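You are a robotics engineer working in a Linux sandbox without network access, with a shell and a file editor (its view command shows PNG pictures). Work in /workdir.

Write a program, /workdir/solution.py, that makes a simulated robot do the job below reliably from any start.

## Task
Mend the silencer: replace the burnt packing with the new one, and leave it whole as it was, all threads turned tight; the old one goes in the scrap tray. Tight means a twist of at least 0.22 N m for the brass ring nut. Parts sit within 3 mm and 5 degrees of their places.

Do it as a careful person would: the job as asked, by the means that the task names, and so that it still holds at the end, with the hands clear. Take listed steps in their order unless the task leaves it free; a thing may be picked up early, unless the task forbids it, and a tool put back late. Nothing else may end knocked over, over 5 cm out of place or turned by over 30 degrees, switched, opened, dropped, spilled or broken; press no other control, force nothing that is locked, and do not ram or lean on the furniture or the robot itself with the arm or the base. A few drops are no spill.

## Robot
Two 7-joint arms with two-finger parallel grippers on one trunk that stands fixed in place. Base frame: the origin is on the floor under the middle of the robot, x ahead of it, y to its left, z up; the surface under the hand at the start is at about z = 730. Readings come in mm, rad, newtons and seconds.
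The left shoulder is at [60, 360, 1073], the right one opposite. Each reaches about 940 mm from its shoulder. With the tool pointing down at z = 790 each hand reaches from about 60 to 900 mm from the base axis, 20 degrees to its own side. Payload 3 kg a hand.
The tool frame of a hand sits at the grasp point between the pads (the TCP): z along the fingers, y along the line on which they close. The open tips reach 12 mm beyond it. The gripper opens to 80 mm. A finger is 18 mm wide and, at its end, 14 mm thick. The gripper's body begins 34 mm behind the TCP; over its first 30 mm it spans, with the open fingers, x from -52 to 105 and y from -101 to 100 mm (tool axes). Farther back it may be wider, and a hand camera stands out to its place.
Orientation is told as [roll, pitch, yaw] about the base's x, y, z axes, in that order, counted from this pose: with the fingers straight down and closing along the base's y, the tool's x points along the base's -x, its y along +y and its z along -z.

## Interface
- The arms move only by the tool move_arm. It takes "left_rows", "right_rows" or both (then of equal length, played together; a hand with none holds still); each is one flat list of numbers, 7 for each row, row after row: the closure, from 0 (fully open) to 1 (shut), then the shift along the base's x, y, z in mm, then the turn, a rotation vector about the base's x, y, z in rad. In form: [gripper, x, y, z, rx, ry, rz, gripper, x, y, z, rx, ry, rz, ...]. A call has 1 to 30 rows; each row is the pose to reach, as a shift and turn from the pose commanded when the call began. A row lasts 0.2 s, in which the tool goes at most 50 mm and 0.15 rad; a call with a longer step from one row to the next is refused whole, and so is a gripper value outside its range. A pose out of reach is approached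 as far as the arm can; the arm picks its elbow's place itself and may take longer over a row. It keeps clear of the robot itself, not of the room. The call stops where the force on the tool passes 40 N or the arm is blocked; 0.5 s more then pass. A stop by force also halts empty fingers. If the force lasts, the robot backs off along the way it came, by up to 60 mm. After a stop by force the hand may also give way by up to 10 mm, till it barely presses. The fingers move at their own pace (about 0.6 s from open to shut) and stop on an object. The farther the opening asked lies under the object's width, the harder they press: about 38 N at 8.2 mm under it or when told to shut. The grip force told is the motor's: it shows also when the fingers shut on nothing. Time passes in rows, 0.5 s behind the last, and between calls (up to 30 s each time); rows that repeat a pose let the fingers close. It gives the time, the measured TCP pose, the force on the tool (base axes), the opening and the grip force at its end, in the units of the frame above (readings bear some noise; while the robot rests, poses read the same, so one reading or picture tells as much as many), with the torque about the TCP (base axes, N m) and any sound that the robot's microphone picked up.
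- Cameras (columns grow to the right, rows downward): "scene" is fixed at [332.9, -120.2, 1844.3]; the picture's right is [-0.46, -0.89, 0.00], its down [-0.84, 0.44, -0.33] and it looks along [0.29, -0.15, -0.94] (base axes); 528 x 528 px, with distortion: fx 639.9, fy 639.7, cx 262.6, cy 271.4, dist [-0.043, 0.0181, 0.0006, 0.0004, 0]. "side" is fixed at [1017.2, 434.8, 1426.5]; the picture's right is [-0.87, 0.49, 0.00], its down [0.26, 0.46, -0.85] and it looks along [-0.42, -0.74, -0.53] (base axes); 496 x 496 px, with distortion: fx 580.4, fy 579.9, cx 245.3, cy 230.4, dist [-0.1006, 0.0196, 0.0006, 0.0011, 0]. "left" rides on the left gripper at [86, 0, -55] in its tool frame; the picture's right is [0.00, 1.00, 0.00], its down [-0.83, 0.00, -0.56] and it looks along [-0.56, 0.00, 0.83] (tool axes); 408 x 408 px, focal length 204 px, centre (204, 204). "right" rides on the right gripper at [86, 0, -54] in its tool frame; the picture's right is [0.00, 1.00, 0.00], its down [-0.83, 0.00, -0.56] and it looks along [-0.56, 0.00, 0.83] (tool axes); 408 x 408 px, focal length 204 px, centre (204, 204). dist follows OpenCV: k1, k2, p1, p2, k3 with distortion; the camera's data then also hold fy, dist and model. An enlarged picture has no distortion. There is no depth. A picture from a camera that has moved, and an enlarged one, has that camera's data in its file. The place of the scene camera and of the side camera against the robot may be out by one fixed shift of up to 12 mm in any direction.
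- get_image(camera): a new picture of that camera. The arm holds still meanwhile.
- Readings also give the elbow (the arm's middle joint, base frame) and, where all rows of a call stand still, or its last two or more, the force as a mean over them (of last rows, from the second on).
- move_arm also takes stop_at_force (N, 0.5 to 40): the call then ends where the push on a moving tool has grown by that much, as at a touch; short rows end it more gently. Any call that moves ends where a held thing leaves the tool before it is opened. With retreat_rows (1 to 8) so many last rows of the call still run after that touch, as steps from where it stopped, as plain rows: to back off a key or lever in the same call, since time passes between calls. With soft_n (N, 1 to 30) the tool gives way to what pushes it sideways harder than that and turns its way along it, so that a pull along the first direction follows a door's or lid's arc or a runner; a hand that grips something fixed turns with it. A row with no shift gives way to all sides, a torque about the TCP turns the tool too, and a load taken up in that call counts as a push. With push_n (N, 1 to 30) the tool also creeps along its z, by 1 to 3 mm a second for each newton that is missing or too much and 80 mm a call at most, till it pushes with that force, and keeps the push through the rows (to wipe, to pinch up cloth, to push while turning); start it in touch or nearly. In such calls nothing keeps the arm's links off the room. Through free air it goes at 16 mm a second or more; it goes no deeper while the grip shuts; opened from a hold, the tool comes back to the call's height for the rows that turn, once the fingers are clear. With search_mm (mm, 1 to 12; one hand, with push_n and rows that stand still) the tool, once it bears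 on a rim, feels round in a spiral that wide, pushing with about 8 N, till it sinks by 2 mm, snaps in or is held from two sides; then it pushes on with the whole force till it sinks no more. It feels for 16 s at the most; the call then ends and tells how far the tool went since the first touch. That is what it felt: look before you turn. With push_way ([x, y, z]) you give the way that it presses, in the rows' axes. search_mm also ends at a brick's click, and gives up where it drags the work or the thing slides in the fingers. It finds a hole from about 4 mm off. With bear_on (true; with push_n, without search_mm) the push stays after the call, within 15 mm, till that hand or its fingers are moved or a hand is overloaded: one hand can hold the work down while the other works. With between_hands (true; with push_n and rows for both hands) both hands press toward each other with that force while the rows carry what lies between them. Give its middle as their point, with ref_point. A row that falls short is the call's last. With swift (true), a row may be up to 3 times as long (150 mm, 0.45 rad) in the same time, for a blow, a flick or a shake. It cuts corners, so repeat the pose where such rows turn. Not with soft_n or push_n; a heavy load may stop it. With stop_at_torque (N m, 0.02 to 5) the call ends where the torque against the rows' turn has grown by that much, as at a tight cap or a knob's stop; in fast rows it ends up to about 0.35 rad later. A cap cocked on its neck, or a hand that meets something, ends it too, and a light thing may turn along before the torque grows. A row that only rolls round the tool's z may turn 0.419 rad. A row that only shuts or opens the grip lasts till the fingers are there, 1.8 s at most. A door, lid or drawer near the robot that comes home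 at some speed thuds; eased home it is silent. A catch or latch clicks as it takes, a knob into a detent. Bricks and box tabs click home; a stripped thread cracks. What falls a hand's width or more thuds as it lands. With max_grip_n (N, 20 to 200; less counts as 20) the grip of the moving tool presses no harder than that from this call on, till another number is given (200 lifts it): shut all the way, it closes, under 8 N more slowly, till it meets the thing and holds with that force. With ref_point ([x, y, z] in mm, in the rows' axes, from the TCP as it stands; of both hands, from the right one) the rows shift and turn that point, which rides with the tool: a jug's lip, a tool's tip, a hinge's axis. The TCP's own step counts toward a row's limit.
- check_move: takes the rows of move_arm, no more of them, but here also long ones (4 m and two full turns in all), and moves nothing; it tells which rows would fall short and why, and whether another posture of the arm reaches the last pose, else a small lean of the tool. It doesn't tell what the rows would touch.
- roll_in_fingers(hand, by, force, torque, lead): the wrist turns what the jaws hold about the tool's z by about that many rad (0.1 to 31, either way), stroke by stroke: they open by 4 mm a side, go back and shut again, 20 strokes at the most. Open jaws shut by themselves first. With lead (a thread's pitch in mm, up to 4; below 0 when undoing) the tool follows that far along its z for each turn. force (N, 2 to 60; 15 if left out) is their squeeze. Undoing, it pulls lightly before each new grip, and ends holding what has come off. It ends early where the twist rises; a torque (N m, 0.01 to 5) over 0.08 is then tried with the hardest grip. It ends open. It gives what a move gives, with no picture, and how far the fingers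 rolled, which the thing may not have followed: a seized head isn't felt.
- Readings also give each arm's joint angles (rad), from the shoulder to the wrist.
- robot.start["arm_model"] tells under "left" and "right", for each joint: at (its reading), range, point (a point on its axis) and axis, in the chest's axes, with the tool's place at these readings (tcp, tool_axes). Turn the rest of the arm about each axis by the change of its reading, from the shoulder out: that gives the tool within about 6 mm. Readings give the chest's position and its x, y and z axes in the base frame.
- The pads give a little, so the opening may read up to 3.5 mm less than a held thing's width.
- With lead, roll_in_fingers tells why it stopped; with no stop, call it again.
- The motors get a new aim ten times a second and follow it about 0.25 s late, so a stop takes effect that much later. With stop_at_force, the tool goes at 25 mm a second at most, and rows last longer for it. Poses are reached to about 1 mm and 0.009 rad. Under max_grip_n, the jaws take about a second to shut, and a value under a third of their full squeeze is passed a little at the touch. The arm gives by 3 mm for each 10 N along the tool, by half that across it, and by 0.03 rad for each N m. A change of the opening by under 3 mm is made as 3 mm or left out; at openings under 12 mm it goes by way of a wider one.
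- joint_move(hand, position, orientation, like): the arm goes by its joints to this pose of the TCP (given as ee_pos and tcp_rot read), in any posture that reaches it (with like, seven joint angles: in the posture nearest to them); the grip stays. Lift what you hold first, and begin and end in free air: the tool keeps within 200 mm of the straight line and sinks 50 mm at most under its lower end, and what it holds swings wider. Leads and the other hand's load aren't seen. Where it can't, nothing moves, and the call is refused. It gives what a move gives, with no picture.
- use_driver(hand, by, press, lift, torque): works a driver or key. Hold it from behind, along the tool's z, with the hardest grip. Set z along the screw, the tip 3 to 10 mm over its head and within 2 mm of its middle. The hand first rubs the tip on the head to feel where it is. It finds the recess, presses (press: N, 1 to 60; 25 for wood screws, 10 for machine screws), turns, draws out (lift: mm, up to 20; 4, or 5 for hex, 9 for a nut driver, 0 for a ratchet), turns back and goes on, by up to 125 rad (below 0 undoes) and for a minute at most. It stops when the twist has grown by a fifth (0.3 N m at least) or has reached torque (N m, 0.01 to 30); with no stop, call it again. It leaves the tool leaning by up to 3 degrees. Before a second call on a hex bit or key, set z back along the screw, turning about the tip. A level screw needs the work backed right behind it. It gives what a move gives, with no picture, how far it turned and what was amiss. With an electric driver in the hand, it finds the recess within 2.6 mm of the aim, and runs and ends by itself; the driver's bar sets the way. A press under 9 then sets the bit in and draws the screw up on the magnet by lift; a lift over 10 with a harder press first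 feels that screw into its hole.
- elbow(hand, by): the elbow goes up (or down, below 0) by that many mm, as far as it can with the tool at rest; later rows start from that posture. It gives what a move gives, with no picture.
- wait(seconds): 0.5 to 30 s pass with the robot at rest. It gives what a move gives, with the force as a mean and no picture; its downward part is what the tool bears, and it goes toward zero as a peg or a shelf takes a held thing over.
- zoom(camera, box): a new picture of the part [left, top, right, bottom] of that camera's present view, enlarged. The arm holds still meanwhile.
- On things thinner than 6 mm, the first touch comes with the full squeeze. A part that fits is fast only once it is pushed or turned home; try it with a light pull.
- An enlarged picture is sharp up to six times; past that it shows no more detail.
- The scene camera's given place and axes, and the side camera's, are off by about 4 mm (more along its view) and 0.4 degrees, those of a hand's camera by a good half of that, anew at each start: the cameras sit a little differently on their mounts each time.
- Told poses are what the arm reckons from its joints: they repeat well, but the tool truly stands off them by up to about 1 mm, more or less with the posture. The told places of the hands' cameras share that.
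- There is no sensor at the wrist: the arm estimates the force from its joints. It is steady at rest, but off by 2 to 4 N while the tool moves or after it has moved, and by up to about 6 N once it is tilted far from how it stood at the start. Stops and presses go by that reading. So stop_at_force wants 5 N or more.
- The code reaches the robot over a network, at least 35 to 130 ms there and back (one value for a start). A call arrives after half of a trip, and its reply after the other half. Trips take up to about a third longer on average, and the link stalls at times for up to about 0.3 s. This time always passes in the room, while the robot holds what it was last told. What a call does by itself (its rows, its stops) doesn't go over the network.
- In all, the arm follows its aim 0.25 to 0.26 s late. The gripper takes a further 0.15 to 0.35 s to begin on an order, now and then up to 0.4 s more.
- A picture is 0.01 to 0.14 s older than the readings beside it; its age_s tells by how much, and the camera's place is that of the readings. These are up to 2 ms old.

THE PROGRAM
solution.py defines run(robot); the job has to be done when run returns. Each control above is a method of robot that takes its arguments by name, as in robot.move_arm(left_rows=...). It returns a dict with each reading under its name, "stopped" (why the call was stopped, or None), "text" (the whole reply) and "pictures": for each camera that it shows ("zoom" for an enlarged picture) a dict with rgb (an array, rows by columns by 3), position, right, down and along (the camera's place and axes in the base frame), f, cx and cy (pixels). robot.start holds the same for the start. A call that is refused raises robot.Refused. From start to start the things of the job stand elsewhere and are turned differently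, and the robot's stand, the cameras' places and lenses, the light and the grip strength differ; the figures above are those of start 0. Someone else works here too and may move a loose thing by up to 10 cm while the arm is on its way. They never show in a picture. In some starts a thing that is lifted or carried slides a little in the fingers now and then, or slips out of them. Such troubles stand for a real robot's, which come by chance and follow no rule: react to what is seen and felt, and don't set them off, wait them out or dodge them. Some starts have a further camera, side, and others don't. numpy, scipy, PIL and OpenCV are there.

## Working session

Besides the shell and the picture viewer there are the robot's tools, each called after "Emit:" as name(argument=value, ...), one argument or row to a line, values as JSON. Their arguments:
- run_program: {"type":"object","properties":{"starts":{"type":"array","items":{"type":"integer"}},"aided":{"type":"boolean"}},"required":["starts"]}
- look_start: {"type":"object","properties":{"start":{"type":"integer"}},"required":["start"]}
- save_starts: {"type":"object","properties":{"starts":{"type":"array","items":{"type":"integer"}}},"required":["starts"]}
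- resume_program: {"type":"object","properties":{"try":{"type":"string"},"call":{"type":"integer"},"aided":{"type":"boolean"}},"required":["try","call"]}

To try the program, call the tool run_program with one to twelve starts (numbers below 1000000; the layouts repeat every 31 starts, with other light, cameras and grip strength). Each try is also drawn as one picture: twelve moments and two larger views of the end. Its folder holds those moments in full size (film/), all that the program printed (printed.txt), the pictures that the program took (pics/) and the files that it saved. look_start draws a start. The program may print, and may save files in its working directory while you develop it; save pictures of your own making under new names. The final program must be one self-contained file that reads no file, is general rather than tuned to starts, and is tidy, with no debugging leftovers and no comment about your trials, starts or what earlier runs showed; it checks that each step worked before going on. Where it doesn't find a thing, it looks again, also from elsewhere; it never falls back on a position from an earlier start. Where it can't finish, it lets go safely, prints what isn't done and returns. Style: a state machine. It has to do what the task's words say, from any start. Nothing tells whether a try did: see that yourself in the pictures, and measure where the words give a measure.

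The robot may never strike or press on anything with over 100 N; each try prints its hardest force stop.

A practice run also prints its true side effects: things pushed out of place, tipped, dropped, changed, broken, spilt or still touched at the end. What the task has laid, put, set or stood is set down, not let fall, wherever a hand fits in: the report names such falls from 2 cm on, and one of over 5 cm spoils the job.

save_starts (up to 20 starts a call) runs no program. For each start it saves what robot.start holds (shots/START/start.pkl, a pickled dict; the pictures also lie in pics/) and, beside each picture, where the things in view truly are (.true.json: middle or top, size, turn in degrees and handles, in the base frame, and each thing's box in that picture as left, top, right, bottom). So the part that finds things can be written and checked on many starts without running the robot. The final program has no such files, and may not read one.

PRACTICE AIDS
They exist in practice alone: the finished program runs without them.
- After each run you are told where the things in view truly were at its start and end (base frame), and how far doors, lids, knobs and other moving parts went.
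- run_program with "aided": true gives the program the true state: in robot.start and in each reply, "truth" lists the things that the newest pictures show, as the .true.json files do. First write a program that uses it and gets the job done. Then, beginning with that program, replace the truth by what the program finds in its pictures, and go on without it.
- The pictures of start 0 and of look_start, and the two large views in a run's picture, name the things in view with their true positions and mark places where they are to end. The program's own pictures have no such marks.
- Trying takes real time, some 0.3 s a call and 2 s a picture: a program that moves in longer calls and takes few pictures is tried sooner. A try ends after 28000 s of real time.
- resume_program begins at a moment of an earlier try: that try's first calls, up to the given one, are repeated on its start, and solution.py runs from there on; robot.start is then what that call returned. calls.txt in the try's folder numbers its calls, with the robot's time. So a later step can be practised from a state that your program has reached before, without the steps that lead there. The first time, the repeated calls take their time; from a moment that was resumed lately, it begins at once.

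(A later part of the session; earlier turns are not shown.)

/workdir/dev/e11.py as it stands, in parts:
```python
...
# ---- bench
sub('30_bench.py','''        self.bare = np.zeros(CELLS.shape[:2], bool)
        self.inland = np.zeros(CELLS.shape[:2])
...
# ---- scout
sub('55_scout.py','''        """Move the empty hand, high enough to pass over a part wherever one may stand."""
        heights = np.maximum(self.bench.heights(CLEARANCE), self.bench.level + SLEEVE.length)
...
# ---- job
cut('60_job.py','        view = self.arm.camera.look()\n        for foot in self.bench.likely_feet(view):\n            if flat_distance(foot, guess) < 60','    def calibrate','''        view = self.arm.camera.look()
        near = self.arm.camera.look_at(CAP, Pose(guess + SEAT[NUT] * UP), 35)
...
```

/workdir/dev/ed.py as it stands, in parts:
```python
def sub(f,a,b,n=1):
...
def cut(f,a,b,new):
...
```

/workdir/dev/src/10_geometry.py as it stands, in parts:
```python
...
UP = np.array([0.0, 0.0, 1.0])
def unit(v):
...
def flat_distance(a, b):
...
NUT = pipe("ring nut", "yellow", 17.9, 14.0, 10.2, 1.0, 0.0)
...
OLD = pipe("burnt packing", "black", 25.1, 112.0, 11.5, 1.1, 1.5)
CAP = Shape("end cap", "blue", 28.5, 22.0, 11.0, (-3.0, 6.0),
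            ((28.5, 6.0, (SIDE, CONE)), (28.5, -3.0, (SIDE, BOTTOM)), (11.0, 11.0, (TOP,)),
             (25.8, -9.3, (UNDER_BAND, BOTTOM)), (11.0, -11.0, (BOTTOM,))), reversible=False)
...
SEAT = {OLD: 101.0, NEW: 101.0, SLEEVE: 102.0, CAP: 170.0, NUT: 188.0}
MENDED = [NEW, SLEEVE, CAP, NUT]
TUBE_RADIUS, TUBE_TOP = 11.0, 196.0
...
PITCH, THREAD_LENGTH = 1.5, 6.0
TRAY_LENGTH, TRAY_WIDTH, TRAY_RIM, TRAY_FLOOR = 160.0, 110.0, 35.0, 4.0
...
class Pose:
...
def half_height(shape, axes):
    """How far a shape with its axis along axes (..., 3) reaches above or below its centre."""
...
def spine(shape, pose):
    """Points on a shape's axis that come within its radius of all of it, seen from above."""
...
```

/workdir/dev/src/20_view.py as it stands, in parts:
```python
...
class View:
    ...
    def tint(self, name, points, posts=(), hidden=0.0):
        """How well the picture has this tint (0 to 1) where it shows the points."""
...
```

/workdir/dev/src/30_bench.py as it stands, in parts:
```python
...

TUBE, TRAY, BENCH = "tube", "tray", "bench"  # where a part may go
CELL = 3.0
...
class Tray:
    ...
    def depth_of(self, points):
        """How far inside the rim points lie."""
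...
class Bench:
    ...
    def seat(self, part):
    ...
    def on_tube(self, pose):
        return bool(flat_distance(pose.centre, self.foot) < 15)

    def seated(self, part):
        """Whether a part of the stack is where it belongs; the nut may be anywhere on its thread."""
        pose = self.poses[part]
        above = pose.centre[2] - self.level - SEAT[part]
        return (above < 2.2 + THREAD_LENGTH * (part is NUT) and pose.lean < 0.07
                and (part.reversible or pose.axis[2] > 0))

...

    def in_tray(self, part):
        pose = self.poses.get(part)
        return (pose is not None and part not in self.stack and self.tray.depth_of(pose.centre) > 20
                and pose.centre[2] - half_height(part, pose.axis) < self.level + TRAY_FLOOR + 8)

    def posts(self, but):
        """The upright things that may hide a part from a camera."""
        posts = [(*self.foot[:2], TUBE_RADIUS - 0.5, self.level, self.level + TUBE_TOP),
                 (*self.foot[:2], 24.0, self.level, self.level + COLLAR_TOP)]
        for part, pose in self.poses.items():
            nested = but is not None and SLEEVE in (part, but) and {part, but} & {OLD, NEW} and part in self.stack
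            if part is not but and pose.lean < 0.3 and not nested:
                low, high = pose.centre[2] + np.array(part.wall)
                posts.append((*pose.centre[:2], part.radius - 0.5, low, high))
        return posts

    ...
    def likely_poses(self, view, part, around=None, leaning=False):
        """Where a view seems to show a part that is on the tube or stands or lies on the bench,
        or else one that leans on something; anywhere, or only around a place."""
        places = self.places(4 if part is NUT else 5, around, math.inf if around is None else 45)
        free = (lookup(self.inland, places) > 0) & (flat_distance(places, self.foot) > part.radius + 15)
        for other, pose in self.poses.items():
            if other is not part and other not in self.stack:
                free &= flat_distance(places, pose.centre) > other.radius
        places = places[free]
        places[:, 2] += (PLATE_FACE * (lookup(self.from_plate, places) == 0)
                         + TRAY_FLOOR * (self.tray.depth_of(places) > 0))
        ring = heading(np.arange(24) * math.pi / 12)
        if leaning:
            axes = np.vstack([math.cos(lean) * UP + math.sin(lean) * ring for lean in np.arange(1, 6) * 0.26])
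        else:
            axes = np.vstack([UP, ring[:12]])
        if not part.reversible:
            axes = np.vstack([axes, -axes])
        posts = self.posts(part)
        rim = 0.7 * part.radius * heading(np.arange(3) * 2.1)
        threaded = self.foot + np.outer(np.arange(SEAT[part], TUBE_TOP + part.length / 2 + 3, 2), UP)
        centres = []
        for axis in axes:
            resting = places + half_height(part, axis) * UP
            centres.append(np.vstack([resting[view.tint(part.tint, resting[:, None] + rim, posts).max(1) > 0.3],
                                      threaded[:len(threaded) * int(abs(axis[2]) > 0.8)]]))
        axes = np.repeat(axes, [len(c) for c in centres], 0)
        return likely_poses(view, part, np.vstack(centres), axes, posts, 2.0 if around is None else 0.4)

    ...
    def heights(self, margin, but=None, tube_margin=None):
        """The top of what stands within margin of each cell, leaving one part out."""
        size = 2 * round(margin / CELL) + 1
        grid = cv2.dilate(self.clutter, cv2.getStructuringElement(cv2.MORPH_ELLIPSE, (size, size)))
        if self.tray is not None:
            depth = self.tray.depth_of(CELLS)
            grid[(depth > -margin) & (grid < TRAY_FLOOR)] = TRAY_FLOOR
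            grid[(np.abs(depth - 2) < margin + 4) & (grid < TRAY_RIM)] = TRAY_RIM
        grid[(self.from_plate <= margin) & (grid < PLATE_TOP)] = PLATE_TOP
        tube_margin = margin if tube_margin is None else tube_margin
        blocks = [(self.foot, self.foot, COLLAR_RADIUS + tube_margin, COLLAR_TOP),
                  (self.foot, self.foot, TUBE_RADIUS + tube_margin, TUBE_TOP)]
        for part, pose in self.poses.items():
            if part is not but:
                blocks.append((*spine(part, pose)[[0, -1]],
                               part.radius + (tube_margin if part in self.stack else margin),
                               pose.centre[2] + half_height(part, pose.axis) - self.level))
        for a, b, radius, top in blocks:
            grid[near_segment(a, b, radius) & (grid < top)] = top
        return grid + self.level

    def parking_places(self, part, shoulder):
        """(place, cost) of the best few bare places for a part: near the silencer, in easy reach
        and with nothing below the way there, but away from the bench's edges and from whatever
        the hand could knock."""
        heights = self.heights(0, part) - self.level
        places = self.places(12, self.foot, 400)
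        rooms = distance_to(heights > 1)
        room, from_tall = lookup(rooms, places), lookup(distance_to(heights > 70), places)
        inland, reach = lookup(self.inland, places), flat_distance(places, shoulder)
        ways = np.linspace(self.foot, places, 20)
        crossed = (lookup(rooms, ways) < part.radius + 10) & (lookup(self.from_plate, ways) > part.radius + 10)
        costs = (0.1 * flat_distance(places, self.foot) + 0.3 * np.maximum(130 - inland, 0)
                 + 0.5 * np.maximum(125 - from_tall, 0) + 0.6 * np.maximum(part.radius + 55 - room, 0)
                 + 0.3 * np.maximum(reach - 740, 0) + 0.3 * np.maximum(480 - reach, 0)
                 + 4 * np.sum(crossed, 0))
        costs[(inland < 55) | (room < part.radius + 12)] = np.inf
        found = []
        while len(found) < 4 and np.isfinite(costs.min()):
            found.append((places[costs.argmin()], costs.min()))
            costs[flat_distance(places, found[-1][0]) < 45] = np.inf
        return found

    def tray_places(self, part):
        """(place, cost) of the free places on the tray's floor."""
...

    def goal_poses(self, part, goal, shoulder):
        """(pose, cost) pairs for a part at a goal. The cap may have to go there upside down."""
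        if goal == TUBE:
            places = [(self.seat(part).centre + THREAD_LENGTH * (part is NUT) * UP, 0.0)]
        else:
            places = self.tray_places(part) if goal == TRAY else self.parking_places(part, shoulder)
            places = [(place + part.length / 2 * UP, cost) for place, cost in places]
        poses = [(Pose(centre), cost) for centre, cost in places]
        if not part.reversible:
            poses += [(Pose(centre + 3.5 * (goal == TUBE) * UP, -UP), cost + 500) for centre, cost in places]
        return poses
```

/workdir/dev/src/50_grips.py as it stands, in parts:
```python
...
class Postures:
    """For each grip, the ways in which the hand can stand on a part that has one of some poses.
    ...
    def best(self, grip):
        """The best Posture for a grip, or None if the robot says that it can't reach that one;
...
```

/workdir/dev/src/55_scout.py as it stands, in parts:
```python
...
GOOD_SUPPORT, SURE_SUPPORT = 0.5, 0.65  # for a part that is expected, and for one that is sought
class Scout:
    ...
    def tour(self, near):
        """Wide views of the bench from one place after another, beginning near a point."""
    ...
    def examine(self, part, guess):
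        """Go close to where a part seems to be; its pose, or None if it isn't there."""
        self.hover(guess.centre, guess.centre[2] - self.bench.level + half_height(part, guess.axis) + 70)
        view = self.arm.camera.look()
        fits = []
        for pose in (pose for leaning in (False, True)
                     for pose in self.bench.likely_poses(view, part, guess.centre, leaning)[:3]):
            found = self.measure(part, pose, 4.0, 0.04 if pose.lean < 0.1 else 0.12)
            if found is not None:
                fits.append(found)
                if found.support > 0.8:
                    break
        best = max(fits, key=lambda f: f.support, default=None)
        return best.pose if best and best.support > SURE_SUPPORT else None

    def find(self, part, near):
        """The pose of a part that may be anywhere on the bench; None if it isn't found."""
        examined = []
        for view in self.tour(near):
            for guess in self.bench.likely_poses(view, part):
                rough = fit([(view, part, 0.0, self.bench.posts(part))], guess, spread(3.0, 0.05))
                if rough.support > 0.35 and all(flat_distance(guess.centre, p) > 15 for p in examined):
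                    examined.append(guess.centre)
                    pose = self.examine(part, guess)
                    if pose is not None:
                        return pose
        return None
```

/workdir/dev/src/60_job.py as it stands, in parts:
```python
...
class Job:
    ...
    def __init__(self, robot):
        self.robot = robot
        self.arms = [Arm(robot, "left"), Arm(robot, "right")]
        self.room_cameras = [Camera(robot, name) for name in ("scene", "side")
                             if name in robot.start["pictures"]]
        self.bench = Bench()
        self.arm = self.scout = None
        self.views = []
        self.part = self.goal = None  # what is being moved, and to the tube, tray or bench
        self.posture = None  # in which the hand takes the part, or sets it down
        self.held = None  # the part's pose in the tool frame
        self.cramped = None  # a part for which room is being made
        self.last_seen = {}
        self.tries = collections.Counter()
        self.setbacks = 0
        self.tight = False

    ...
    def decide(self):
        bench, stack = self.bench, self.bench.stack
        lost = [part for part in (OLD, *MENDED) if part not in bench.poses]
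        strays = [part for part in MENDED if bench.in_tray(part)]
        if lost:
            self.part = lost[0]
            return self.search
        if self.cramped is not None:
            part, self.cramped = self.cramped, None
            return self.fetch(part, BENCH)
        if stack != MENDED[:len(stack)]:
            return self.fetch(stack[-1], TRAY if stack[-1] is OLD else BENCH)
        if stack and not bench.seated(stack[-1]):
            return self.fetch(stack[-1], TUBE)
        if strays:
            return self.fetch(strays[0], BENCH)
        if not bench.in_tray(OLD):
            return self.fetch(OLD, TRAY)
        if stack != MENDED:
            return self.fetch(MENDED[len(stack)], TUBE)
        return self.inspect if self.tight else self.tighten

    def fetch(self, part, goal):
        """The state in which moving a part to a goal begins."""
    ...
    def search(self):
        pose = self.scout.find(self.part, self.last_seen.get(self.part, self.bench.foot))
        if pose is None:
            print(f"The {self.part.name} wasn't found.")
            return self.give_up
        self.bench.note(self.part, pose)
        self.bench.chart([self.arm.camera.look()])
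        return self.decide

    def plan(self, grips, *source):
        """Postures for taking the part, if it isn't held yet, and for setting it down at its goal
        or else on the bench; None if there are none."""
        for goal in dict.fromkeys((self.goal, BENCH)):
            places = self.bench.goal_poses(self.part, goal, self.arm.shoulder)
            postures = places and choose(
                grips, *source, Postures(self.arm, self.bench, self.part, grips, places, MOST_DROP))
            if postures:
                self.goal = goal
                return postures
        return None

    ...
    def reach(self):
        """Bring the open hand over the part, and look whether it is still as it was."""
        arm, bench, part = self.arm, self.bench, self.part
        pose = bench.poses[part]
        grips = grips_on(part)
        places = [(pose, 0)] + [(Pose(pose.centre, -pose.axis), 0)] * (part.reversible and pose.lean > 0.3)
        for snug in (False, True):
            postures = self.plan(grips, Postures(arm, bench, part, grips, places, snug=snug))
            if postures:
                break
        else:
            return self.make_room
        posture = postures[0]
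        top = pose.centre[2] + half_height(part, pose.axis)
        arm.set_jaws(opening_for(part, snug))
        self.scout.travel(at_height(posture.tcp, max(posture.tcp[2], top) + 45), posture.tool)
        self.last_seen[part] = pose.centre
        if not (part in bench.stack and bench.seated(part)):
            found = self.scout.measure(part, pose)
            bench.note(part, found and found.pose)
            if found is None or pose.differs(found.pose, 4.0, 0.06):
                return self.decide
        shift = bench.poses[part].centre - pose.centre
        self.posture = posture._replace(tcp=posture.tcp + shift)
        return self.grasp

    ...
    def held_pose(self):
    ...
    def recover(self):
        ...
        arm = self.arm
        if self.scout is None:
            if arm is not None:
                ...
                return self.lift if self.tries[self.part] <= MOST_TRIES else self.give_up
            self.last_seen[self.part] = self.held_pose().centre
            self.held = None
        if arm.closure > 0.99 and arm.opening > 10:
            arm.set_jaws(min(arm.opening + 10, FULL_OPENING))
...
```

```bash
cd /workdir/dev; rm -rf src_019; cp -r src src_019; cat > e13.py <<'E'
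from ed import *
# 1: margins on the tube
sub('30_bench.py','''        """The top of what stands within margin of each cell, leaving one part out."""''',
'''        """The top of what stands within margin of each cell, leaving one part out. tube_margin
        holds for what is narrower than that part and on the tube, where the fingers pass close."""''')
sub('30_bench.py','''            if part is not but:
                blocks.append((*spine(part, pose)[[0, -1]],
                               part.radius + (tube_margin if part in self.stack else margin),
                               pose.centre[2] + half_height(part, pose.axis) - self.level))
''','''            if part is but:
                continue
            room = margin
            if part in self.stack and but is not None:
                room = tube_margin if part.radius < but.radius else max(margin, 5)
            blocks.append((*spine(part, pose)[[0, -1]], part.radius + room,
                           pose.centre[2] + half_height(part, pose.axis) - self.level))
''')
# 2: either end up, and lying as a last resort
cut('30_bench.py','    def goal_poses(',None,'''    def goal_poses(self, part, goal, shoulder):
        """(pose, cost) pairs for a part at a goal, with either end up; upside down is a last
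        resort for the cap."""
        if goal == TUBE:
            places = [(Pose(self.seat(part).centre + THREAD_LENGTH * (part is NUT) * UP), 0.0)]
        elif goal == LYING:
            places = [(Pose(place + part.radius * UP, unit((place - shoulder) * (1, 1, 0))), cost)
                      for place, cost in self.parking_places(part, part.length / 2, shoulder)
                      if part.length > 2 * part.radius]
        else:
            places = self.tray_places(part) if goal == TRAY else self.parking_places(part, part.radius, shoulder)
            places = [(Pose(place + part.length / 2 * UP), cost) for place, cost in places]
        higher = 3.5 * (part is CAP and goal == TUBE) * UP
        return places + [(Pose(pose.centre + higher, -pose.axis), cost + (5 if part.reversible else 500))
                         for pose, cost in places]
''')
sub('30_bench.py','TUBE, TRAY, BENCH = "tube", "tray", "bench"  # where a part may go','TUBE, TRAY, BENCH, LYING = "tube", "tray", "bench", "lying on the bench"  # where a part may go')
sub('30_bench.py','def parking_places(self, part, shoulder):','def parking_places(self, part, radius, shoulder):')
sub('30_bench.py','''(place, cost) of the best few bare places for a part: near the silencer, in easy reach
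        and with nothing below the way there, but away from the bench's edges and from whatever
        the hand could knock."""''','''(place, cost) of the best few bare places of this radius for a part: near the silencer,
        in easy reach and with nothing below the way there, but away from the bench's edges and
        from whatever the hand could knock."""''')
sub('30_bench.py','np.maximum(part.radius + 55 - room, 0)','np.maximum(radius + 55 - room, 0)')
sub('30_bench.py','(room < part.radius + 12)','(room < radius + 12)')
sub('60_job.py','''        places = [(pose, 0)] + [(Pose(pose.centre, -pose.axis), 0)] * (part.reversible and pose.lean > 0.3)
''','')
sub('60_job.py','Postures(arm, bench, part, grips, places, snug=snug)','Postures(arm, bench, part, grips, [(pose, 0)], snug=snug)')
sub('60_job.py','dict.fromkeys((self.goal, BENCH))','dict.fromkeys((self.goal, BENCH, LYING))')
# 3: fallen parts, strict tray test
cut('30_bench.py','    def in_tray(','    def posts(','''    def over_tray(self, part):
        return part in self.poses and bool(self.tray.depth_of(self.poses[part].centre) > 0)

    def in_tray(self, part):
        """Whether a part stands or lies on the tray's floor."""
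        if not self.over_tray(part):
            return False
        pose = self.poses[part]
        return bool(self.tray.depth_of(spine(part, pose)).min() > part.radius / 2
                    and not 0.12 < pose.lean < math.pi / 2 - 0.12
                    and pose.centre[2] - half_height(part, pose.axis) < self.level + TRAY_FLOOR + 8)

''')
sub('60_job.py','strays = [part for part in MENDED if bench.in_tray(part)]','strays = [part for part in MENDED if bench.over_tray(part)]')
sub('60_job.py','''        self.last_seen = {}
''','''        self.fallen = set()  # parts that have slipped out and not been set down since
        self.last_seen = {}
''')
sub('60_job.py','if stack and not bench.seated(stack[-1]):','if stack and (not bench.seated(stack[-1]) or stack[-1] in self.fallen - {NUT}):')
sub('60_job.py','''        if not bench.in_tray(OLD):
            return self.fetch(OLD, TRAY)''','''        if not bench.in_tray(OLD) or OLD in self.fallen:
            return self.fetch(OLD, TRAY)''')
sub('60_job.py','''        arm, bench, part = self.arm, self.bench, self.part
        drag = None''','''        arm, bench, part = self.arm, self.bench, self.part
        if part in self.fallen:
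            self.fallen.remove(part)  # it may do where it is
            return self.decide
        drag = None''')
sub('60_job.py','''        self.held = None
        self.last_seen[part] = target.centre
''','''        self.held = None
        self.fallen.discard(part)
        self.last_seen[part] = target.centre
''')
sub('60_job.py','''            self.last_seen[self.part] = self.held_pose().centre
''','''            self.last_seen[self.part] = self.held_pose().centre
            self.fallen.add(self.part)
''')
# 4: parts caught on the tube's end
sub('30_bench.py','''        return bool(flat_distance(pose.centre, self.foot) < 15)''','''        """Whether a part at this pose is on the tube, or has caught on its end."""
        return bool(flat_distance(pose.centre, self.foot) < (60 if pose.centre[2] > self.level + 120 else 15))''')
sub('30_bench.py','''        return (above < 2.2 + THREAD_LENGTH * (part is NUT) and pose.lean < 0.07
                and (part.reversible or pose.axis[2] > 0))''','''        return (above < 2.2 + THREAD_LENGTH * (part is NUT) and flat_distance(pose.centre, self.foot) < 6
                and pose.lean < 0.07 and (part.reversible or pose.axis[2] > 0))''')
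sub('30_bench.py','''        or else one that leans on something; anywhere, or only around a place."""''',
'''        or else one that leans on something or has caught on the tube's end; anywhere, or only
        around a place."""''')
cut('30_bench.py','        threaded = self.foot + np.outer','        axes = np.repeat(axes, [len','''
        def tinted(points):
            return points[view.tint(part.tint, points[:, None] + rim, posts).max(1) > 0.3]

        heights = np.arange(SEAT[part], TUBE_TOP + part.length / 2 + 3, 2)
        threaded = self.foot + np.outer(heights, UP)
        caught = np.zeros((0, 3))
        if leaning and flat_distance(around, self.foot) < 60:
            near = self.places(5, self.foot, 10 + max(part.radius / 2, part.length / 4))
            caught = tinted(np.vstack([near + height * UP for height in heights[:-21:-2]]))
        centres = [np.vstack([tinted(places + half_height(part, axis) * UP), caught,
                              threaded[:len(threaded) * int(abs(axis[2]) > 0.8)]]) for axis in axes]
''')
sub('55_scout.py','return best.pose if best and best.support > SURE_SUPPORT else None','return best.pose if best and best.support > SURE_SUPPORT and best.count > 90 else None')
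sub('55_scout.py','''    def find(self, part, near):
        """The pose of a part that may be anywhere on the bench; None if it isn't found."""
        examined = []
        for view in self.tour(near):
''','''    def find(self, part, last_seen):
        """The pose of a part that may be anywhere on the bench; None if it isn't found."""
        foot = self.bench.foot
        if last_seen is not None and flat_distance(last_seen, foot) < 60:
            pose = self.examine(part, Pose(foot + TUBE_TOP * UP))
            if pose is not None:
                return pose
        examined = []
        for view in self.tour(foot if last_seen is None else last_seen):
''')
sub('60_job.py','self.last_seen.get(self.part, self.bench.foot)','self.last_seen.get(self.part)')
E
python3 e13.py && ./build.sh dev c_drop.py; sed -n 1,60p common.py; cat t9.py | head -50
```

```text
1877 solution.py
import glob,pickle,json,sys,os,time
SRC=sorted(glob.glob('/workdir/dev/src/*.py'))
def source(upto='99'): return ''.join(open(f).read() for f in SRC if os.path.basename(f)[:2]<=upto)
exec(compile(source(),'solution','exec'),globals())
def overlay(view,items,k=2):
    im=cv2.resize(bgr(view),None,fx=k,fy=k,interpolation=cv2.INTER_CUBIC)
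    for shape,pose,posts in items:
        P,px,n,sh=view.edges(shape,pose.centre[None],pose.axis[None],2.0,posts)
        for u in px[sh]: cv2.circle(im,(int(((u[0]+.5)*k-.5)*16),int(((u[1]+.5)*k-.5)*16)),16,(0,0,255),-1,cv2.LINE_AA,4)
    return im
def tiles(ims,cols,sz,out='/workdir/dev/t.png'):
    L=[]
    for im in ims:
        k=sz/max(im.shape[:2]); im=cv2.resize(im,None,fx=k,fy=k,interpolation=cv2.INTER_AREA)
        c=np.zeros((sz,sz,3),np.uint8); c[:im.shape[0],:im.shape[1]]=im[:sz,:sz]; L.append(c)
    while len(L)%cols: L.append(L[0]*0)
    cv2.imwrite(out,np.vstack([np.hstack(L[k:k+cols]) for k in range(0,len(L),cols)]))
def label(im,t,y=20,s=0.7):
    cv2.putText(im,t,(4,y),0,s,(0,0,0),4); cv2.putText(im,t,(4,y),0,s,(0,255,255),1); return im
NAMES={'brass ring nut':NUT,'blue end cap':CAP,'silencer sleeve':SLEEVE,'new packing':NEW,'burnt packing':OLD}
def loadpic(path):
    d=json.load(open(path[:-4]+'.json')); d['rgb']=cv2.imread(path)[:,:,::-1].copy(); return d
class Plot:
    C={'orange':(0,140,255),'b':(255,0,0),'gray':(130,130,130),'m':(255,0,255),'k':(0,0,0),'y':(0,200,200),'g':(0,160,0),'r':(0,0,255)}
    def __init__(s,xr,yr,n=800,g=0.2):
        s.xr,s.yr,s.n=xr,yr,n; s.im=np.full((n,n,3),255,np.uint8)
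        for x in np.arange(-4,4,g):
            u,v=s.px(x,x); cv2.line(s.im,(u,0),(u,n),(220,)*3); cv2.line(s.im,(0,v),(n,v),(220,)*3)
            cv2.putText(s.im,'%.1f'%x,(u,n-4),0,.4,(0,0,0)); cv2.putText(s.im,'%.1f'%x,(2,v),0,.4,(0,0,0))
    def px(s,x,y): return int((x-s.xr[0])/(s.xr[1]-s.xr[0])*s.n),int((s.yr[1]-y)/(s.yr[1]-s.yr[0])*s.n)
    def plot(s,X,Y,m='.',color='k',ms=1):
        for x,y in zip(X,Y): cv2.circle(s.im,s.px(x,y),0 if m==',' else 1 if m=='.' else 2,s.C[color],1)
def truths(s):
    out={}
    for f in glob.glob(f'/workdir/shots/{s}/pics/*.true.json'):
        d=json.load(open(f))
        for t in (d if isinstance(d,list) else d['things']):
            out[t['name']+('' if 'centre' in t else ' top')]=t
    return out
def start(s): return pickle.load(open(f'/workdir/shots/{s}/start.pkl','rb'))

def bgr(v):
    l,rg,bg=np.moveaxis(v.tones,-1,0); g=l-(rg+bg)/2.7
    return np.clip(np.exp(np.dstack([g+bg/.9,g,g+rg/.9]))-13.5,0,255).astype(np.uint8)
from ov import *
runs=['017_start0','017_start9','017_start5','017_start16']
DS={r:load(r) for r in runs}
def cases(name,states):
    out=[]
    for r,D in DS.items():
        seen=set(); off=np.array(D['bench']['foot']); off=off-np.append([f for f in D['fits'] if f['part']=='ring nut'][0]['truth']['centre'][:2],730)
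        for f in D['fits']:
            if f['part']==name and f['state'] in states and f['call'] not in seen and f['truth'] and f['truth']['tilt']<1 and f['support']>0.65:
                seen.add(f['call']); v=view(D,f['call'])
                if v.focal[0]>260: out.append((v,f['truth']['centre']+off,f['posts']))
    return out
def test(C,sh):
    R=[]
    for v,c,posts in C:
        f=fit([(v,sh,0,posts)],Pose(c),spread(2.0,0.02))
        st,_,_=edge_strips(v,sh,f.pose,1.5,posts); T=v.hand[1]
        R.append([*(T.T@(f.pose.centre-c))[:2],(f.pose.centre-c)[2],*(T.T@np.cross(UP,f.pose.axis)*57.3)[:2],f.support,st[:,STRIP].mean()])
    R=np.array(R); return R.mean(0).round(3),R[:,:5].std(0).round(2),len(R)
if __name__=='__main__':
  np.set_printoptions(suppress=True,linewidth=200)
  ST=('search','reach','release','inspect')
  for sh in (NUT,CAP,SLEEVE,NEW,OLD): print(sh.name,*test(cases(sh.name,ST),sh))
  C=cases('new packing',ST)
  for b,ch,fu in((11.4,1.5,1.5),(11.5,1.5,1.5),(11.6,1.5,1.5),(11.8,1.5,1.5),(11.5,1.5,1.2),(11.8,1.5,1.2),(12,1.5,1.0),(11.5,1.2,1.5),(11.5,1.0,1.5)):
    print(b,ch,fu,*test(C,pipe('n','white',25,112,b,ch,fu)))
  C=cases('ring nut',ST)
  for r,b,ch in((18,10.1,1.2),(18,10.2,1.2),(18,10.3,1.2),(18.1,10.2,1.2),(18,10.2,1.0),(18,10.2,1.5),(18,10,1.2)):
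    print(r,b,ch,*test(C,pipe('n','yellow',r,14,b,ch,0)))
```

```bash
cd /workdir/dev; cat ov.py | head -30; grep -n "!!" ../runs/019_start12/log.txt | cut -c1-200 | head -30
```

```text
# ov.py run call[,call...] : overlays of the last fit at these calls
from common import *
SH={s.name:s for s in NAMES.values()}
def load(run):
    return pickle.load(open(glob.glob(f'/workdir/runs/{run}*/shots.pkl')[0],'rb'))
def view(D,call):
    k=[k for k in D['views'] if k[0]==call][-1]; d=D['views'][k]
    return View(d['pic'],d['hand'],d['mount'],d['tone'])
if __name__=='__main__':
    ims=[]; a=sys.argv[1:]
    sz=int(a.pop(0)[1:]) if a[0][0]=='s' else 400
    for run,calls in zip(a[::2],a[1::2]):
        D=load(run)
        for c in calls.split(','):
            raw=c.endswith('r'); c=int(c.strip('r'))
            v=view(D,c); F=[f for f in D['fits'] if f['call']==c][-1:]
            im=overlay(v,[] if raw else [(SH[f['part']],Pose(f['found'][0]+f['h']*f['found'][1],f['found'][1]),f['posts']) for f in F])
            ims.append(label(im,f'{run} {c} '+' '.join('%.2f'%f['support'] for f in F),30,1))
    tiles(ims,min(len(ims),max(1,1600//sz)),sz)
59:43 198s !! INJECT ring nut carry from [722.0, -374.0, 921.0]
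61:43 205s !! SLID brass ring nut [-0.0, -1.0, 7.0] [-27.0, -5.0, 178.0] at [ 718. -346.  743.] tilt 23 carry
62:43 205s !! setback the arm was stopped: INJECTED DROP
95:64 248s !! MOVED silencer sleeve [ 760. -305.  832.] [ 760. -305.  889.] tilt 0 lift tcp [760.0, -305.0, 903.0]
100:67 248s !! INJECT end cap carry from [759.0, -380.0, 931.0]
102:67 251s !! MOVED silencer sleeve [ 760. -305.  889.] [ 760. -305.  832.] tilt 0 carry tcp [760.0, -306.0, 960.0]
103:67 251s !! SLID blue end cap [1.0, -0.0, 3.0] [50.0, 64.0, 5.0] at [ 753. -299.  926.] tilt 47 carry
104:67 251s !! setback the arm was stopped: INJECTED DROP
147:90 287s !! MOVED blue end cap [ 753. -299.  926.] [ 749. -293.  922.] tilt 66 search tcp [659.0, -309.0, 1081.0]
196:111 307s !! search ['heard: thud']
197:111 307s !! MOVED blue end cap [ 749. -293.  923.] [ 686. -345.  751.] tilt 28 search tcp [849.0, -286.0, 903.0]
198:111 307s !! MOVED brass ring nut [ 718. -346.  743.] [ 726. -354.  743.] tilt 23 search tcp [849.0, -286.0, 903.0]
358:210 487s !! INJECT new packing lift from [792.0, -178.0, 891.0]
360:210 492s !! setback the new packing slipped out of the fingers
466:276 618s !! INJECT end cap carry from [696.0, -341.0, 906.0]
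468:276 622s !! SLID blue end cap [1.0, -0.0, -1.0] [63.0, -23.0, 140.0] at [ 701. -364.  753.] tilt 34 carry
469:276 622s !! setback the arm was stopped: INJECTED DROP
```

Emit:
run_program(
  starts=[11,15,13,18,19,20],
  aided=true,
)

```text
start 11: the program ran to its end; ended at 880 s after 287 calls; force stops 0; side effects: none; picture: runs/020_start11/film.png
truly, at the start (base frame, mm): new packing middle [830.0, -159.0, 786.0], turned -46.0 degrees; silencer sleeve middle [760.0, -305.0, 832.0], turned -90.0 degrees; blue end cap middle [760.0, -305.0, 900.0], turned -90.0 degrees; brass ring nut middle [760.0, -305.0, 918.0], turned -90.0 degrees; scrap tray top [674.0, -190.0, 734.0], turned -86.0 degrees
truly, at the end (base frame, mm): new packing middle [760.0, -305.0, 831.0], turned -42.0 degrees; silencer sleeve middle [760.0, -305.0, 832.0], turned 66.0 degrees; blue end cap middle [760.0, -305.0, 900.0], turned -90.0 degrees; brass ring nut middle [760.0, -305.0, 918.0], turned 157.0 degrees; burnt packing middle [675.0, -188.0, 790.0], turned -152.0 degrees; scrap tray top [674.0, -190.0, 734.0], turned -86.0 degrees
69 INJECT end cap carry from [757.0, -465.0, 842.0]
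69 SLID blue end cap [-0.0, -1.0, 10.0] [1.0, 4.0, 101.0] at [ 756. -461.  741.] tilt 0 carry
carry: the arm was stopped: INJECTED DROP
94 INJECT sleeve set_down from [612.0, -333.0, 894.0]
94 SLID silencer sleeve [-0.0, -0.0, 61.0] [0.0, -0.0, 99.0] at [ 612. -334.  795.] tilt 0 set_down
set_down: the sleeve slipped out of the fingers
155 INJECT sleeve carry from [707.0, -316.0, 1064.0]
155 SLID silencer sleeve [0.0, -0.0, 57.0] [138.0, -13.0, 304.0] at [ 570. -337.  759.] tilt 90 carry
carry: the arm was stopped: INJECTED DROP
The silencer is mended, its nut is tight, and the burnt packing is in the tray.
t 880.1 calls 284 cpu 97 setbacks 3

start 15: the program ran to its end; ended at 849 s after 292 calls; force stops 0; side effects: sil burnt was dropped, not set down; burnt packing was let fall 7 cm into its place; picture: runs/020_start15/film.png
truly, at the start (base frame, mm): new packing middle [827.0, -215.0, 786.0], turned -61.0 degrees; silencer sleeve middle [760.0, -305.0, 832.0], turned -90.0 degrees; blue end cap middle [760.0, -305.0, 900.0], turned -90.0 degrees; brass ring nut middle [760.0, -305.0, 918.0], turned -90.0 degrees; scrap tray top [616.0, -225.0, 734.0], turned -97.0 degrees; large white bulb middle [580.0, 83.0, 757.0], turned -90.0 degrees; small orange bulb middle [580.0, 35.0, 754.0], turned -90.0 degrees; small orange bulb middle [580.0, -13.0, 754.0], turned -90.0 degrees; bulb rack middle [580.0, 35.0, 737.0], turned -90.0 degrees; wide red lens middle [695.0, -50.0, 757.0], turned -90.0 degrees; round orange lens middle [605.0, 200.0, 754.0], turned -90.0 degrees; red reflector button middle [660.0, 43.0, 737.0], turned -90.0 degrees; chrome reflector bowl middle [670.0, 115.0, 741.0], turned -90.0 degrees
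truly, at the end (base frame, mm): new packing middle [760.0, -305.0, 831.0], turned -62.0 degrees; silencer sleeve middle [760.0, -305.0, 832.0], turned -96.0 degrees; blue end cap middle [760.0, -305.0, 900.0], turned -90.0 degrees; brass ring nut middle [760.0, -305.0, 918.0], turned -65.0 degrees; burnt packing middle [609.0, -212.0, 759.0], turned 100.0 degrees; scrap tray top [616.0, -225.0, 734.0], turned -96.0 degrees
77 INJECT sleeve lift from [760.0, -307.0, 1073.0]
77 SLID silencer sleeve [-0.0, 1.0, 62.0] [-1.0, 2.0, 241.0] at [ 760. -305.  832.] tilt 0 lift
lift: the sleeve slipped out of the fingers
98 INJECT sleeve carry from [625.0, -346.0, 913.0]
98 SLID silencer sleeve [1.0, 1.0, 63.0] [-40.0, 13.0, 118.0] at [ 665. -332.  795.] tilt 0 carry
carry: the arm was stopped: INJECTED DROP
137 INJECT burnt packing carry from [661.0, -251.0, 887.0]
137 SLID burnt packing [-37.0, -1.0, 26.0] [-120.0, 60.0, 52.0] at [ 603. -221.  759.] tilt 90 carry
carry: the arm was stopped: INJECTED DROP
166 INJECT burnt packing carry from [615.0, -228.0, 890.0]
166 SLID burnt packing [-44.0, 2.0, 2.0] [-132.0, 4.0, -6.0] at [ 609. -212.  759.] tilt 90 carry
carry: the arm was stopped: INJECTED DROP
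181 make_room burnt packing
256 SLID brass ring nut [-1.0, 0.0, 7.0] [-1.0, 1.0, 11.0] at [ 760. -306.  949.] tilt 0 carry
The silencer is mended, its nut is tight, and the burnt packing is in the tray.
t 849.2 calls 288 cpu 149 setbacks 4

start 13: the program ran to its end; ended at 3233 s after 637 calls; force stops 0; side effects: burnt packing was let fall 4 cm into its place; picture: runs/020_start13/film.png
truly, at the start (base frame, mm): new packing middle [762.0, -181.0, 786.0], turned 140.0 degrees; silencer sleeve middle [760.0, -305.0, 832.0], turned -90.0 degrees; blue end cap middle [760.0, -305.0, 900.0], turned -90.0 degrees; brass ring nut middle [760.0, -305.0, 918.0], turned -90.0 degrees; scrap tray top [625.0, -249.0, 734.0], turned -85.0 degrees
truly, at the end (base frame, mm): new packing middle [760.0, -305.0, 831.0], turned -177.0 degrees; silencer sleeve middle [760.0, -305.0, 832.0], turned -86.0 degrees; blue end cap middle [760.0, -305.0, 900.0], turned -166.0 degrees; brass ring nut middle [760.0, -305.0, 918.0], turned 107.0 degrees; burnt packing middle [626.0, -247.0, 790.0], turned -98.0 degrees; scrap tray top [625.0, -249.0, 734.0], turned -85.0 degrees
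44 INJECT ring nut carry from [694.0, -422.0, 832.0]
44 SLID brass ring nut [-1.0, 1.0, 5.0] [37.0, 27.0, 95.0] at [ 650. -411.  737.] tilt 180 carry
carry: the arm was stopped: INJECTED DROP
65 INJECT end cap carry from [741.0, -400.0, 914.0]
65 SLID blue end cap [1.0, 0.0, 11.0] [-4.0, 19.0, 173.0] at [ 745. -381.  741.] tilt 0 carry
carry: the arm was stopped: INJECTED DROP
108 INJECT burnt packing carry from [626.0, -247.0, 886.0]
carry: the arm was stopped: INJECTED DROP
150 INJECT new packing carry from [760.0, -244.0, 1007.0]
150 SLID new packing [1.0, -1.0, 49.0] [-6.0, 13.0, 221.0] at [ 760. -230.  786.] tilt 0 carry
carry: the arm was stopped: INJECTED DROP
Not done: the ring nut hasn't been turned tight.
t 3232.8 calls 633 cpu 127 setbacks 4

start 18: the program ran to its end; ended at 2577 s after 628 calls; force stops 0; side effects: sil can was dropped, not set down; sil nut was dropped, not set down; sil cap was dropped, not set down; picture: runs/020_start18/film.png
truly, at the start (base frame, mm): new packing middle [798.0, -58.0, 786.0], turned 16.0 degrees; silencer sleeve middle [760.0, -255.0, 832.0], turned -90.0 degrees; blue end cap middle [760.0, -255.0, 900.0], turned -90.0 degrees; brass ring nut middle [760.0, -255.0, 918.0], turned -90.0 degrees; scrap tray top [624.0, -213.0, 734.0], turned -82.0 degrees; large white bulb middle [580.0, 133.0, 757.0], turned -90.0 degrees; small orange bulb middle [580.0, 85.0, 754.0], turned -90.0 degrees; small orange bulb middle [580.0, 37.0, 754.0], turned -90.0 degrees; bulb rack middle [580.0, 85.0, 737.0], turned -90.0 degrees; wide red lens middle [695.0, 0.0, 757.0], turned -90.0 degrees; round orange lens middle [605.0, 250.0, 754.0], turned -90.0 degrees; red reflector button middle [660.0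, 93.0, 737.0], turned -90.0 degrees; chrome reflector bowl middle [670.0, 165.0, 741.0], turned -90.0 degrees
truly, at the end (base frame, mm): new packing middle [760.0, -254.0, 831.0], turned -24.0 degrees; silencer sleeve middle [760.0, -255.0, 832.0], turned 86.0 degrees; blue end cap middle [760.0, -255.0, 904.0], turned 80.0 degrees; brass ring nut middle [709.0, -406.0, 737.0], turned -157.0 degrees; burnt packing middle [626.0, -213.0, 790.0], turned -174.0 degrees; scrap tray top [624.0, -213.0, 734.0], turned -82.0 degrees
164 INJECT sleeve carry from [742.0, -265.0, 1067.0]
164 SLID silencer sleeve [-1.0, -1.0, 57.0] [123.0, -64.0, 308.0] at [ 627. -341.  759.] tilt 90 carry
carry: the arm was stopped: INJECTED DROP
249 INJECT end cap carry from [773.0, -323.0, 950.0]
249 SLID blue end cap [-2.0, -0.0, 3.0] [-5.0, -13.0, 191.0] at [ 777. -336.  759.] tilt 90 carry
carry: the arm was stopped: INJECTED DROP
lift: the ring nut slipped out of the fingers
lift: the ring nut slipped out of the fingers
379 INJECT ring nut carry from [726.0, -352.0, 850.0]
379 SLID brass ring nut [-2.0, 0.0, 6.0] [-9.0, 30.0, 113.0] at [ 699. -334.  737.] tilt 0 carry
carry: the arm was stopped: INJECTED DROP
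402 INJECT ring nut carry from [747.0, -272.0, 961.0]
402 SLID brass ring nut [2.0, 0.0, 8.0] [191.0, -75.0, 190.0] at [ 630. -391.  737.] tilt 180 carry
carry: the arm was stopped: INJECTED DROP
465 MOVED blue end cap [ 760. -255.  904.] [ 760. -254.  909.] tilt 180 unscrew tcp [758.0, -255.0, 924.0]
466 MOVED blue end cap [ 760. -254.  909.] [ 760. -255.  904.] tilt 179 unscrew tcp [761.0, -254.0, 929.0]
531 MOVED blue end cap [ 760. -255.  904.] [ 760. -255.  909.] tilt 180 unscrew tcp [759.0, -254.0, 924.0]
532 MOVED blue end cap [ 760. -255.  909.] [ 760. -255.  904.] tilt 179 unscrew tcp [761.0, -255.0, 929.0]
601 MOVED blue end cap [ 761. -255.  904.] [ 760. -255.  909.] tilt 180 unscrew tcp [758.0, -255.0, 924.0]
602 MOVED blue end cap [ 760. -255.  909.] [ 760. -255.  904.] tilt 179 unscrew tcp [761.0, -255.0, 928.0]
Not done: the silencer isn't put together with the new packing.
Not done: the ring nut hasn't been turned tight.
t 2577.0 calls 624 cpu 142 setbacks 6

start 19: the program ran to its end; ended at 740 s after 349 calls; force stops 3, the hardest at 61 N; side effects: none; picture: runs/020_start19/film.png
truly, at the start (base frame, mm): new packing middle [667.0, 426.0, 786.0], turned 131.0 degrees; silencer sleeve middle [753.0, 322.0, 832.0], turned -45.0 degrees; blue end cap middle [753.0, 322.0, 900.0], turned -45.0 degrees; brass ring nut middle [753.0, 322.0, 918.0], turned -45.0 degrees; scrap tray top [567.0, 304.0, 734.0], turned -43.0 degrees; wide red lens middle [527.0, 456.0, 757.0], turned -45.0 degrees; large white bulb middle [351.0, 469.0, 757.0], turned -45.0 degrees; small orange bulb middle [385.0, 435.0, 754.0], turned -45.0 degrees; small orange bulb middle [419.0, 401.0, 754.0], turned -45.0 degrees; red reflector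 button middle [436.0, 497.0, 737.0], turned -45.0 degrees
truly, at the end (base frame, mm): new packing middle [753.0, 322.0, 831.0], turned -67.0 degrees; silencer sleeve middle [752.0, 231.0, 795.0], turned -52.0 degrees; blue end cap middle [662.0, 192.0, 741.0], turned -57.0 degrees; burnt packing middle [565.0, 305.0, 790.0], turned 72.0 degrees; scrap tray top [567.0, 304.0, 734.0], turned -43.0 degrees; door middle [435.0, -506.0, 999.0], turned to 0.1 degrees (shut 0.0, open 100.0)
truly, parts that move: door turns from 0 (shut) to 100 (open) degrees: 0.1 at the start, 0.1 to 0.1 on the way, 0.1 at the end
1 survey stopped in row 9 (right hand): the force on the tool passed its limit at 46 N (the readings are from after the
survey: the arm was stopped: stopped in row 9 (right hand): the force on the tool passed its limit at 46 N (the readings are from after the stop) (hand on the other arm); the commanded pose is now the measured one
2 survey stopped in row 3 (left hand): the force on the tool passed its limit at 61 N (the readings are from after the 
survey: the arm was stopped: stopped in row 3 (left hand): the force on the tool passed its limit at 61 N (the readings are from after the stop) (hand on the other arm); the commanded pose is now the measured one
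3 survey stopped in row 2 (left hand): the force on the tool passed its limit at 54 N (the readings are from after the 
survey: the arm was stopped: stopped in row 2 (left hand): the force on the tool passed its limit at 54 N (the readings are from after the stop) (hand on the other arm); the commanded pose is now the measured one
47 INJECT ring nut carry from [755.0, 221.0, 913.0]
47 SLID brass ring nut [-0.0, -0.0, 6.0] [-11.0, 8.0, 176.0] at [759. 233. 737.] tilt 0 carry
carry: the arm was stopped: INJECTED DROP
71 INJECT end cap set_down from [661.0, 193.0, 753.0]
86 INJECT sleeve carry from [754.0, 202.0, 913.0]
86 SLID silencer sleeve [-1.0, -1.0, 61.0] [7.0, 28.0, 118.0] at [752. 231. 795.] tilt 0 carry
carry: the arm was stopped: INJECTED DROP
160 INJECT new packing carry from [752.0, 322.0, 1050.0]
160 SLID new packing [-1.0, -1.0, 50.0] [143.0, 171.0, 263.0] at [620. 500. 786.] tilt 180 carry
carry: the arm was stopped: INJECTED DROP
196 make_room sleeve
196 make_room sleeve
342 make_room sleeve
The hand can't get at the sleeve.
Not done: the silencer isn't put together with the new packing.
Not done: the ring nut hasn't been turned tight.
t 739.9 calls 345 cpu 244 setbacks 6

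start 20: the program ran to its end; ended at 3349 s after 658 calls; force stops 0; side effects: sil burnt was dropped, not set down; burnt packing was let fall 5 cm into its place; picture: runs/020_start20/film.png
truly, at the start (base frame, mm): new packing middle [809.0, -102.0, 786.0], turned 98.0 degrees; silencer sleeve middle [760.0, -305.0, 832.0], turned -90.0 degrees; blue end cap middle [760.0, -305.0, 900.0], turned -90.0 degrees; brass ring nut middle [760.0, -305.0, 918.0], turned -90.0 degrees; scrap tray top [620.0, -256.0, 734.0], turned -108.0 degrees; scrap tray middle [620.0, -256.0, 747.0], turned -108.0 degrees; large white bulb middle [580.0, 83.0, 757.0], turned -90.0 degrees; small orange bulb middle [580.0, 35.0, 754.0], turned -90.0 degrees; small orange bulb middle [580.0, -13.0, 754.0], turned -90.0 degrees; bulb rack middle [580.0, 35.0, 737.0], turned -90.0 degrees
truly, at the end (base frame, mm): new packing middle [760.0, -306.0, 831.0], turned 102.0 degrees; silencer sleeve middle [760.0, -305.0, 832.0], turned -96.0 degrees; blue end cap middle [760.0, -305.0, 900.0], turned -168.0 degrees; brass ring nut middle [760.0, -305.0, 918.0], turned 17.0 degrees; burnt packing middle [621.0, -255.0, 790.0], turned -171.0 degrees; scrap tray top [620.0, -256.0, 734.0], turned -108.0 degrees
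43 INJECT ring nut carry from [742.0, -337.0, 959.0]
43 SLID brass ring nut [-2.0, 0.0, 5.0] [-34.0, 78.0, 222.0] at [ 683. -400.  737.] tilt 180 carry
carry: the arm was stopped: INJECTED DROP
66 INJECT end cap carry from [765.0, -390.0, 928.0]
66 SLID blue end cap [-0.0, -1.0, 11.0] [13.0, 28.0, 181.0] at [ 755. -362.  747.] tilt 15 carry
carry: the arm was stopped: INJECTED DROP
108 INJECT burnt packing carry from [620.0, -251.0, 886.0]
carry: the arm was stopped: INJECTED DROP
172 INJECT sleeve carry from [773.0, -406.0, 917.0]
172 SLID silencer sleeve [-0.0, -1.0, 58.0] [-9.0, -63.0, 122.0] at [ 778. -469.  795.] tilt 0 carry
carry: the arm was stopped: INJECTED DROP
198 SLID silencer sleeve [-0.0, -0.0, 71.0] [-0.0, -1.0, 75.0] at [ 760. -306.  843.] tilt 0 set_down
set_down: the sleeve doesn't go down to its place
520 SLID brass ring nut [-1.0, 1.0, 7.0] [0.0, -0.0, 10.0] at [ 704. -404.  823.] tilt 179 carry
529 SLID brass ring nut [-1.0, -1.0, 10.0] [-1.0, -1.0, 51.0] at [ 684. -444.  737.] tilt 180 set_down
set_down: the ring nut slipped out of the fingers
Not done: the ring nut hasn't been turned tight.
t 3349.3 calls 654 cpu 135 setbacks 6
```

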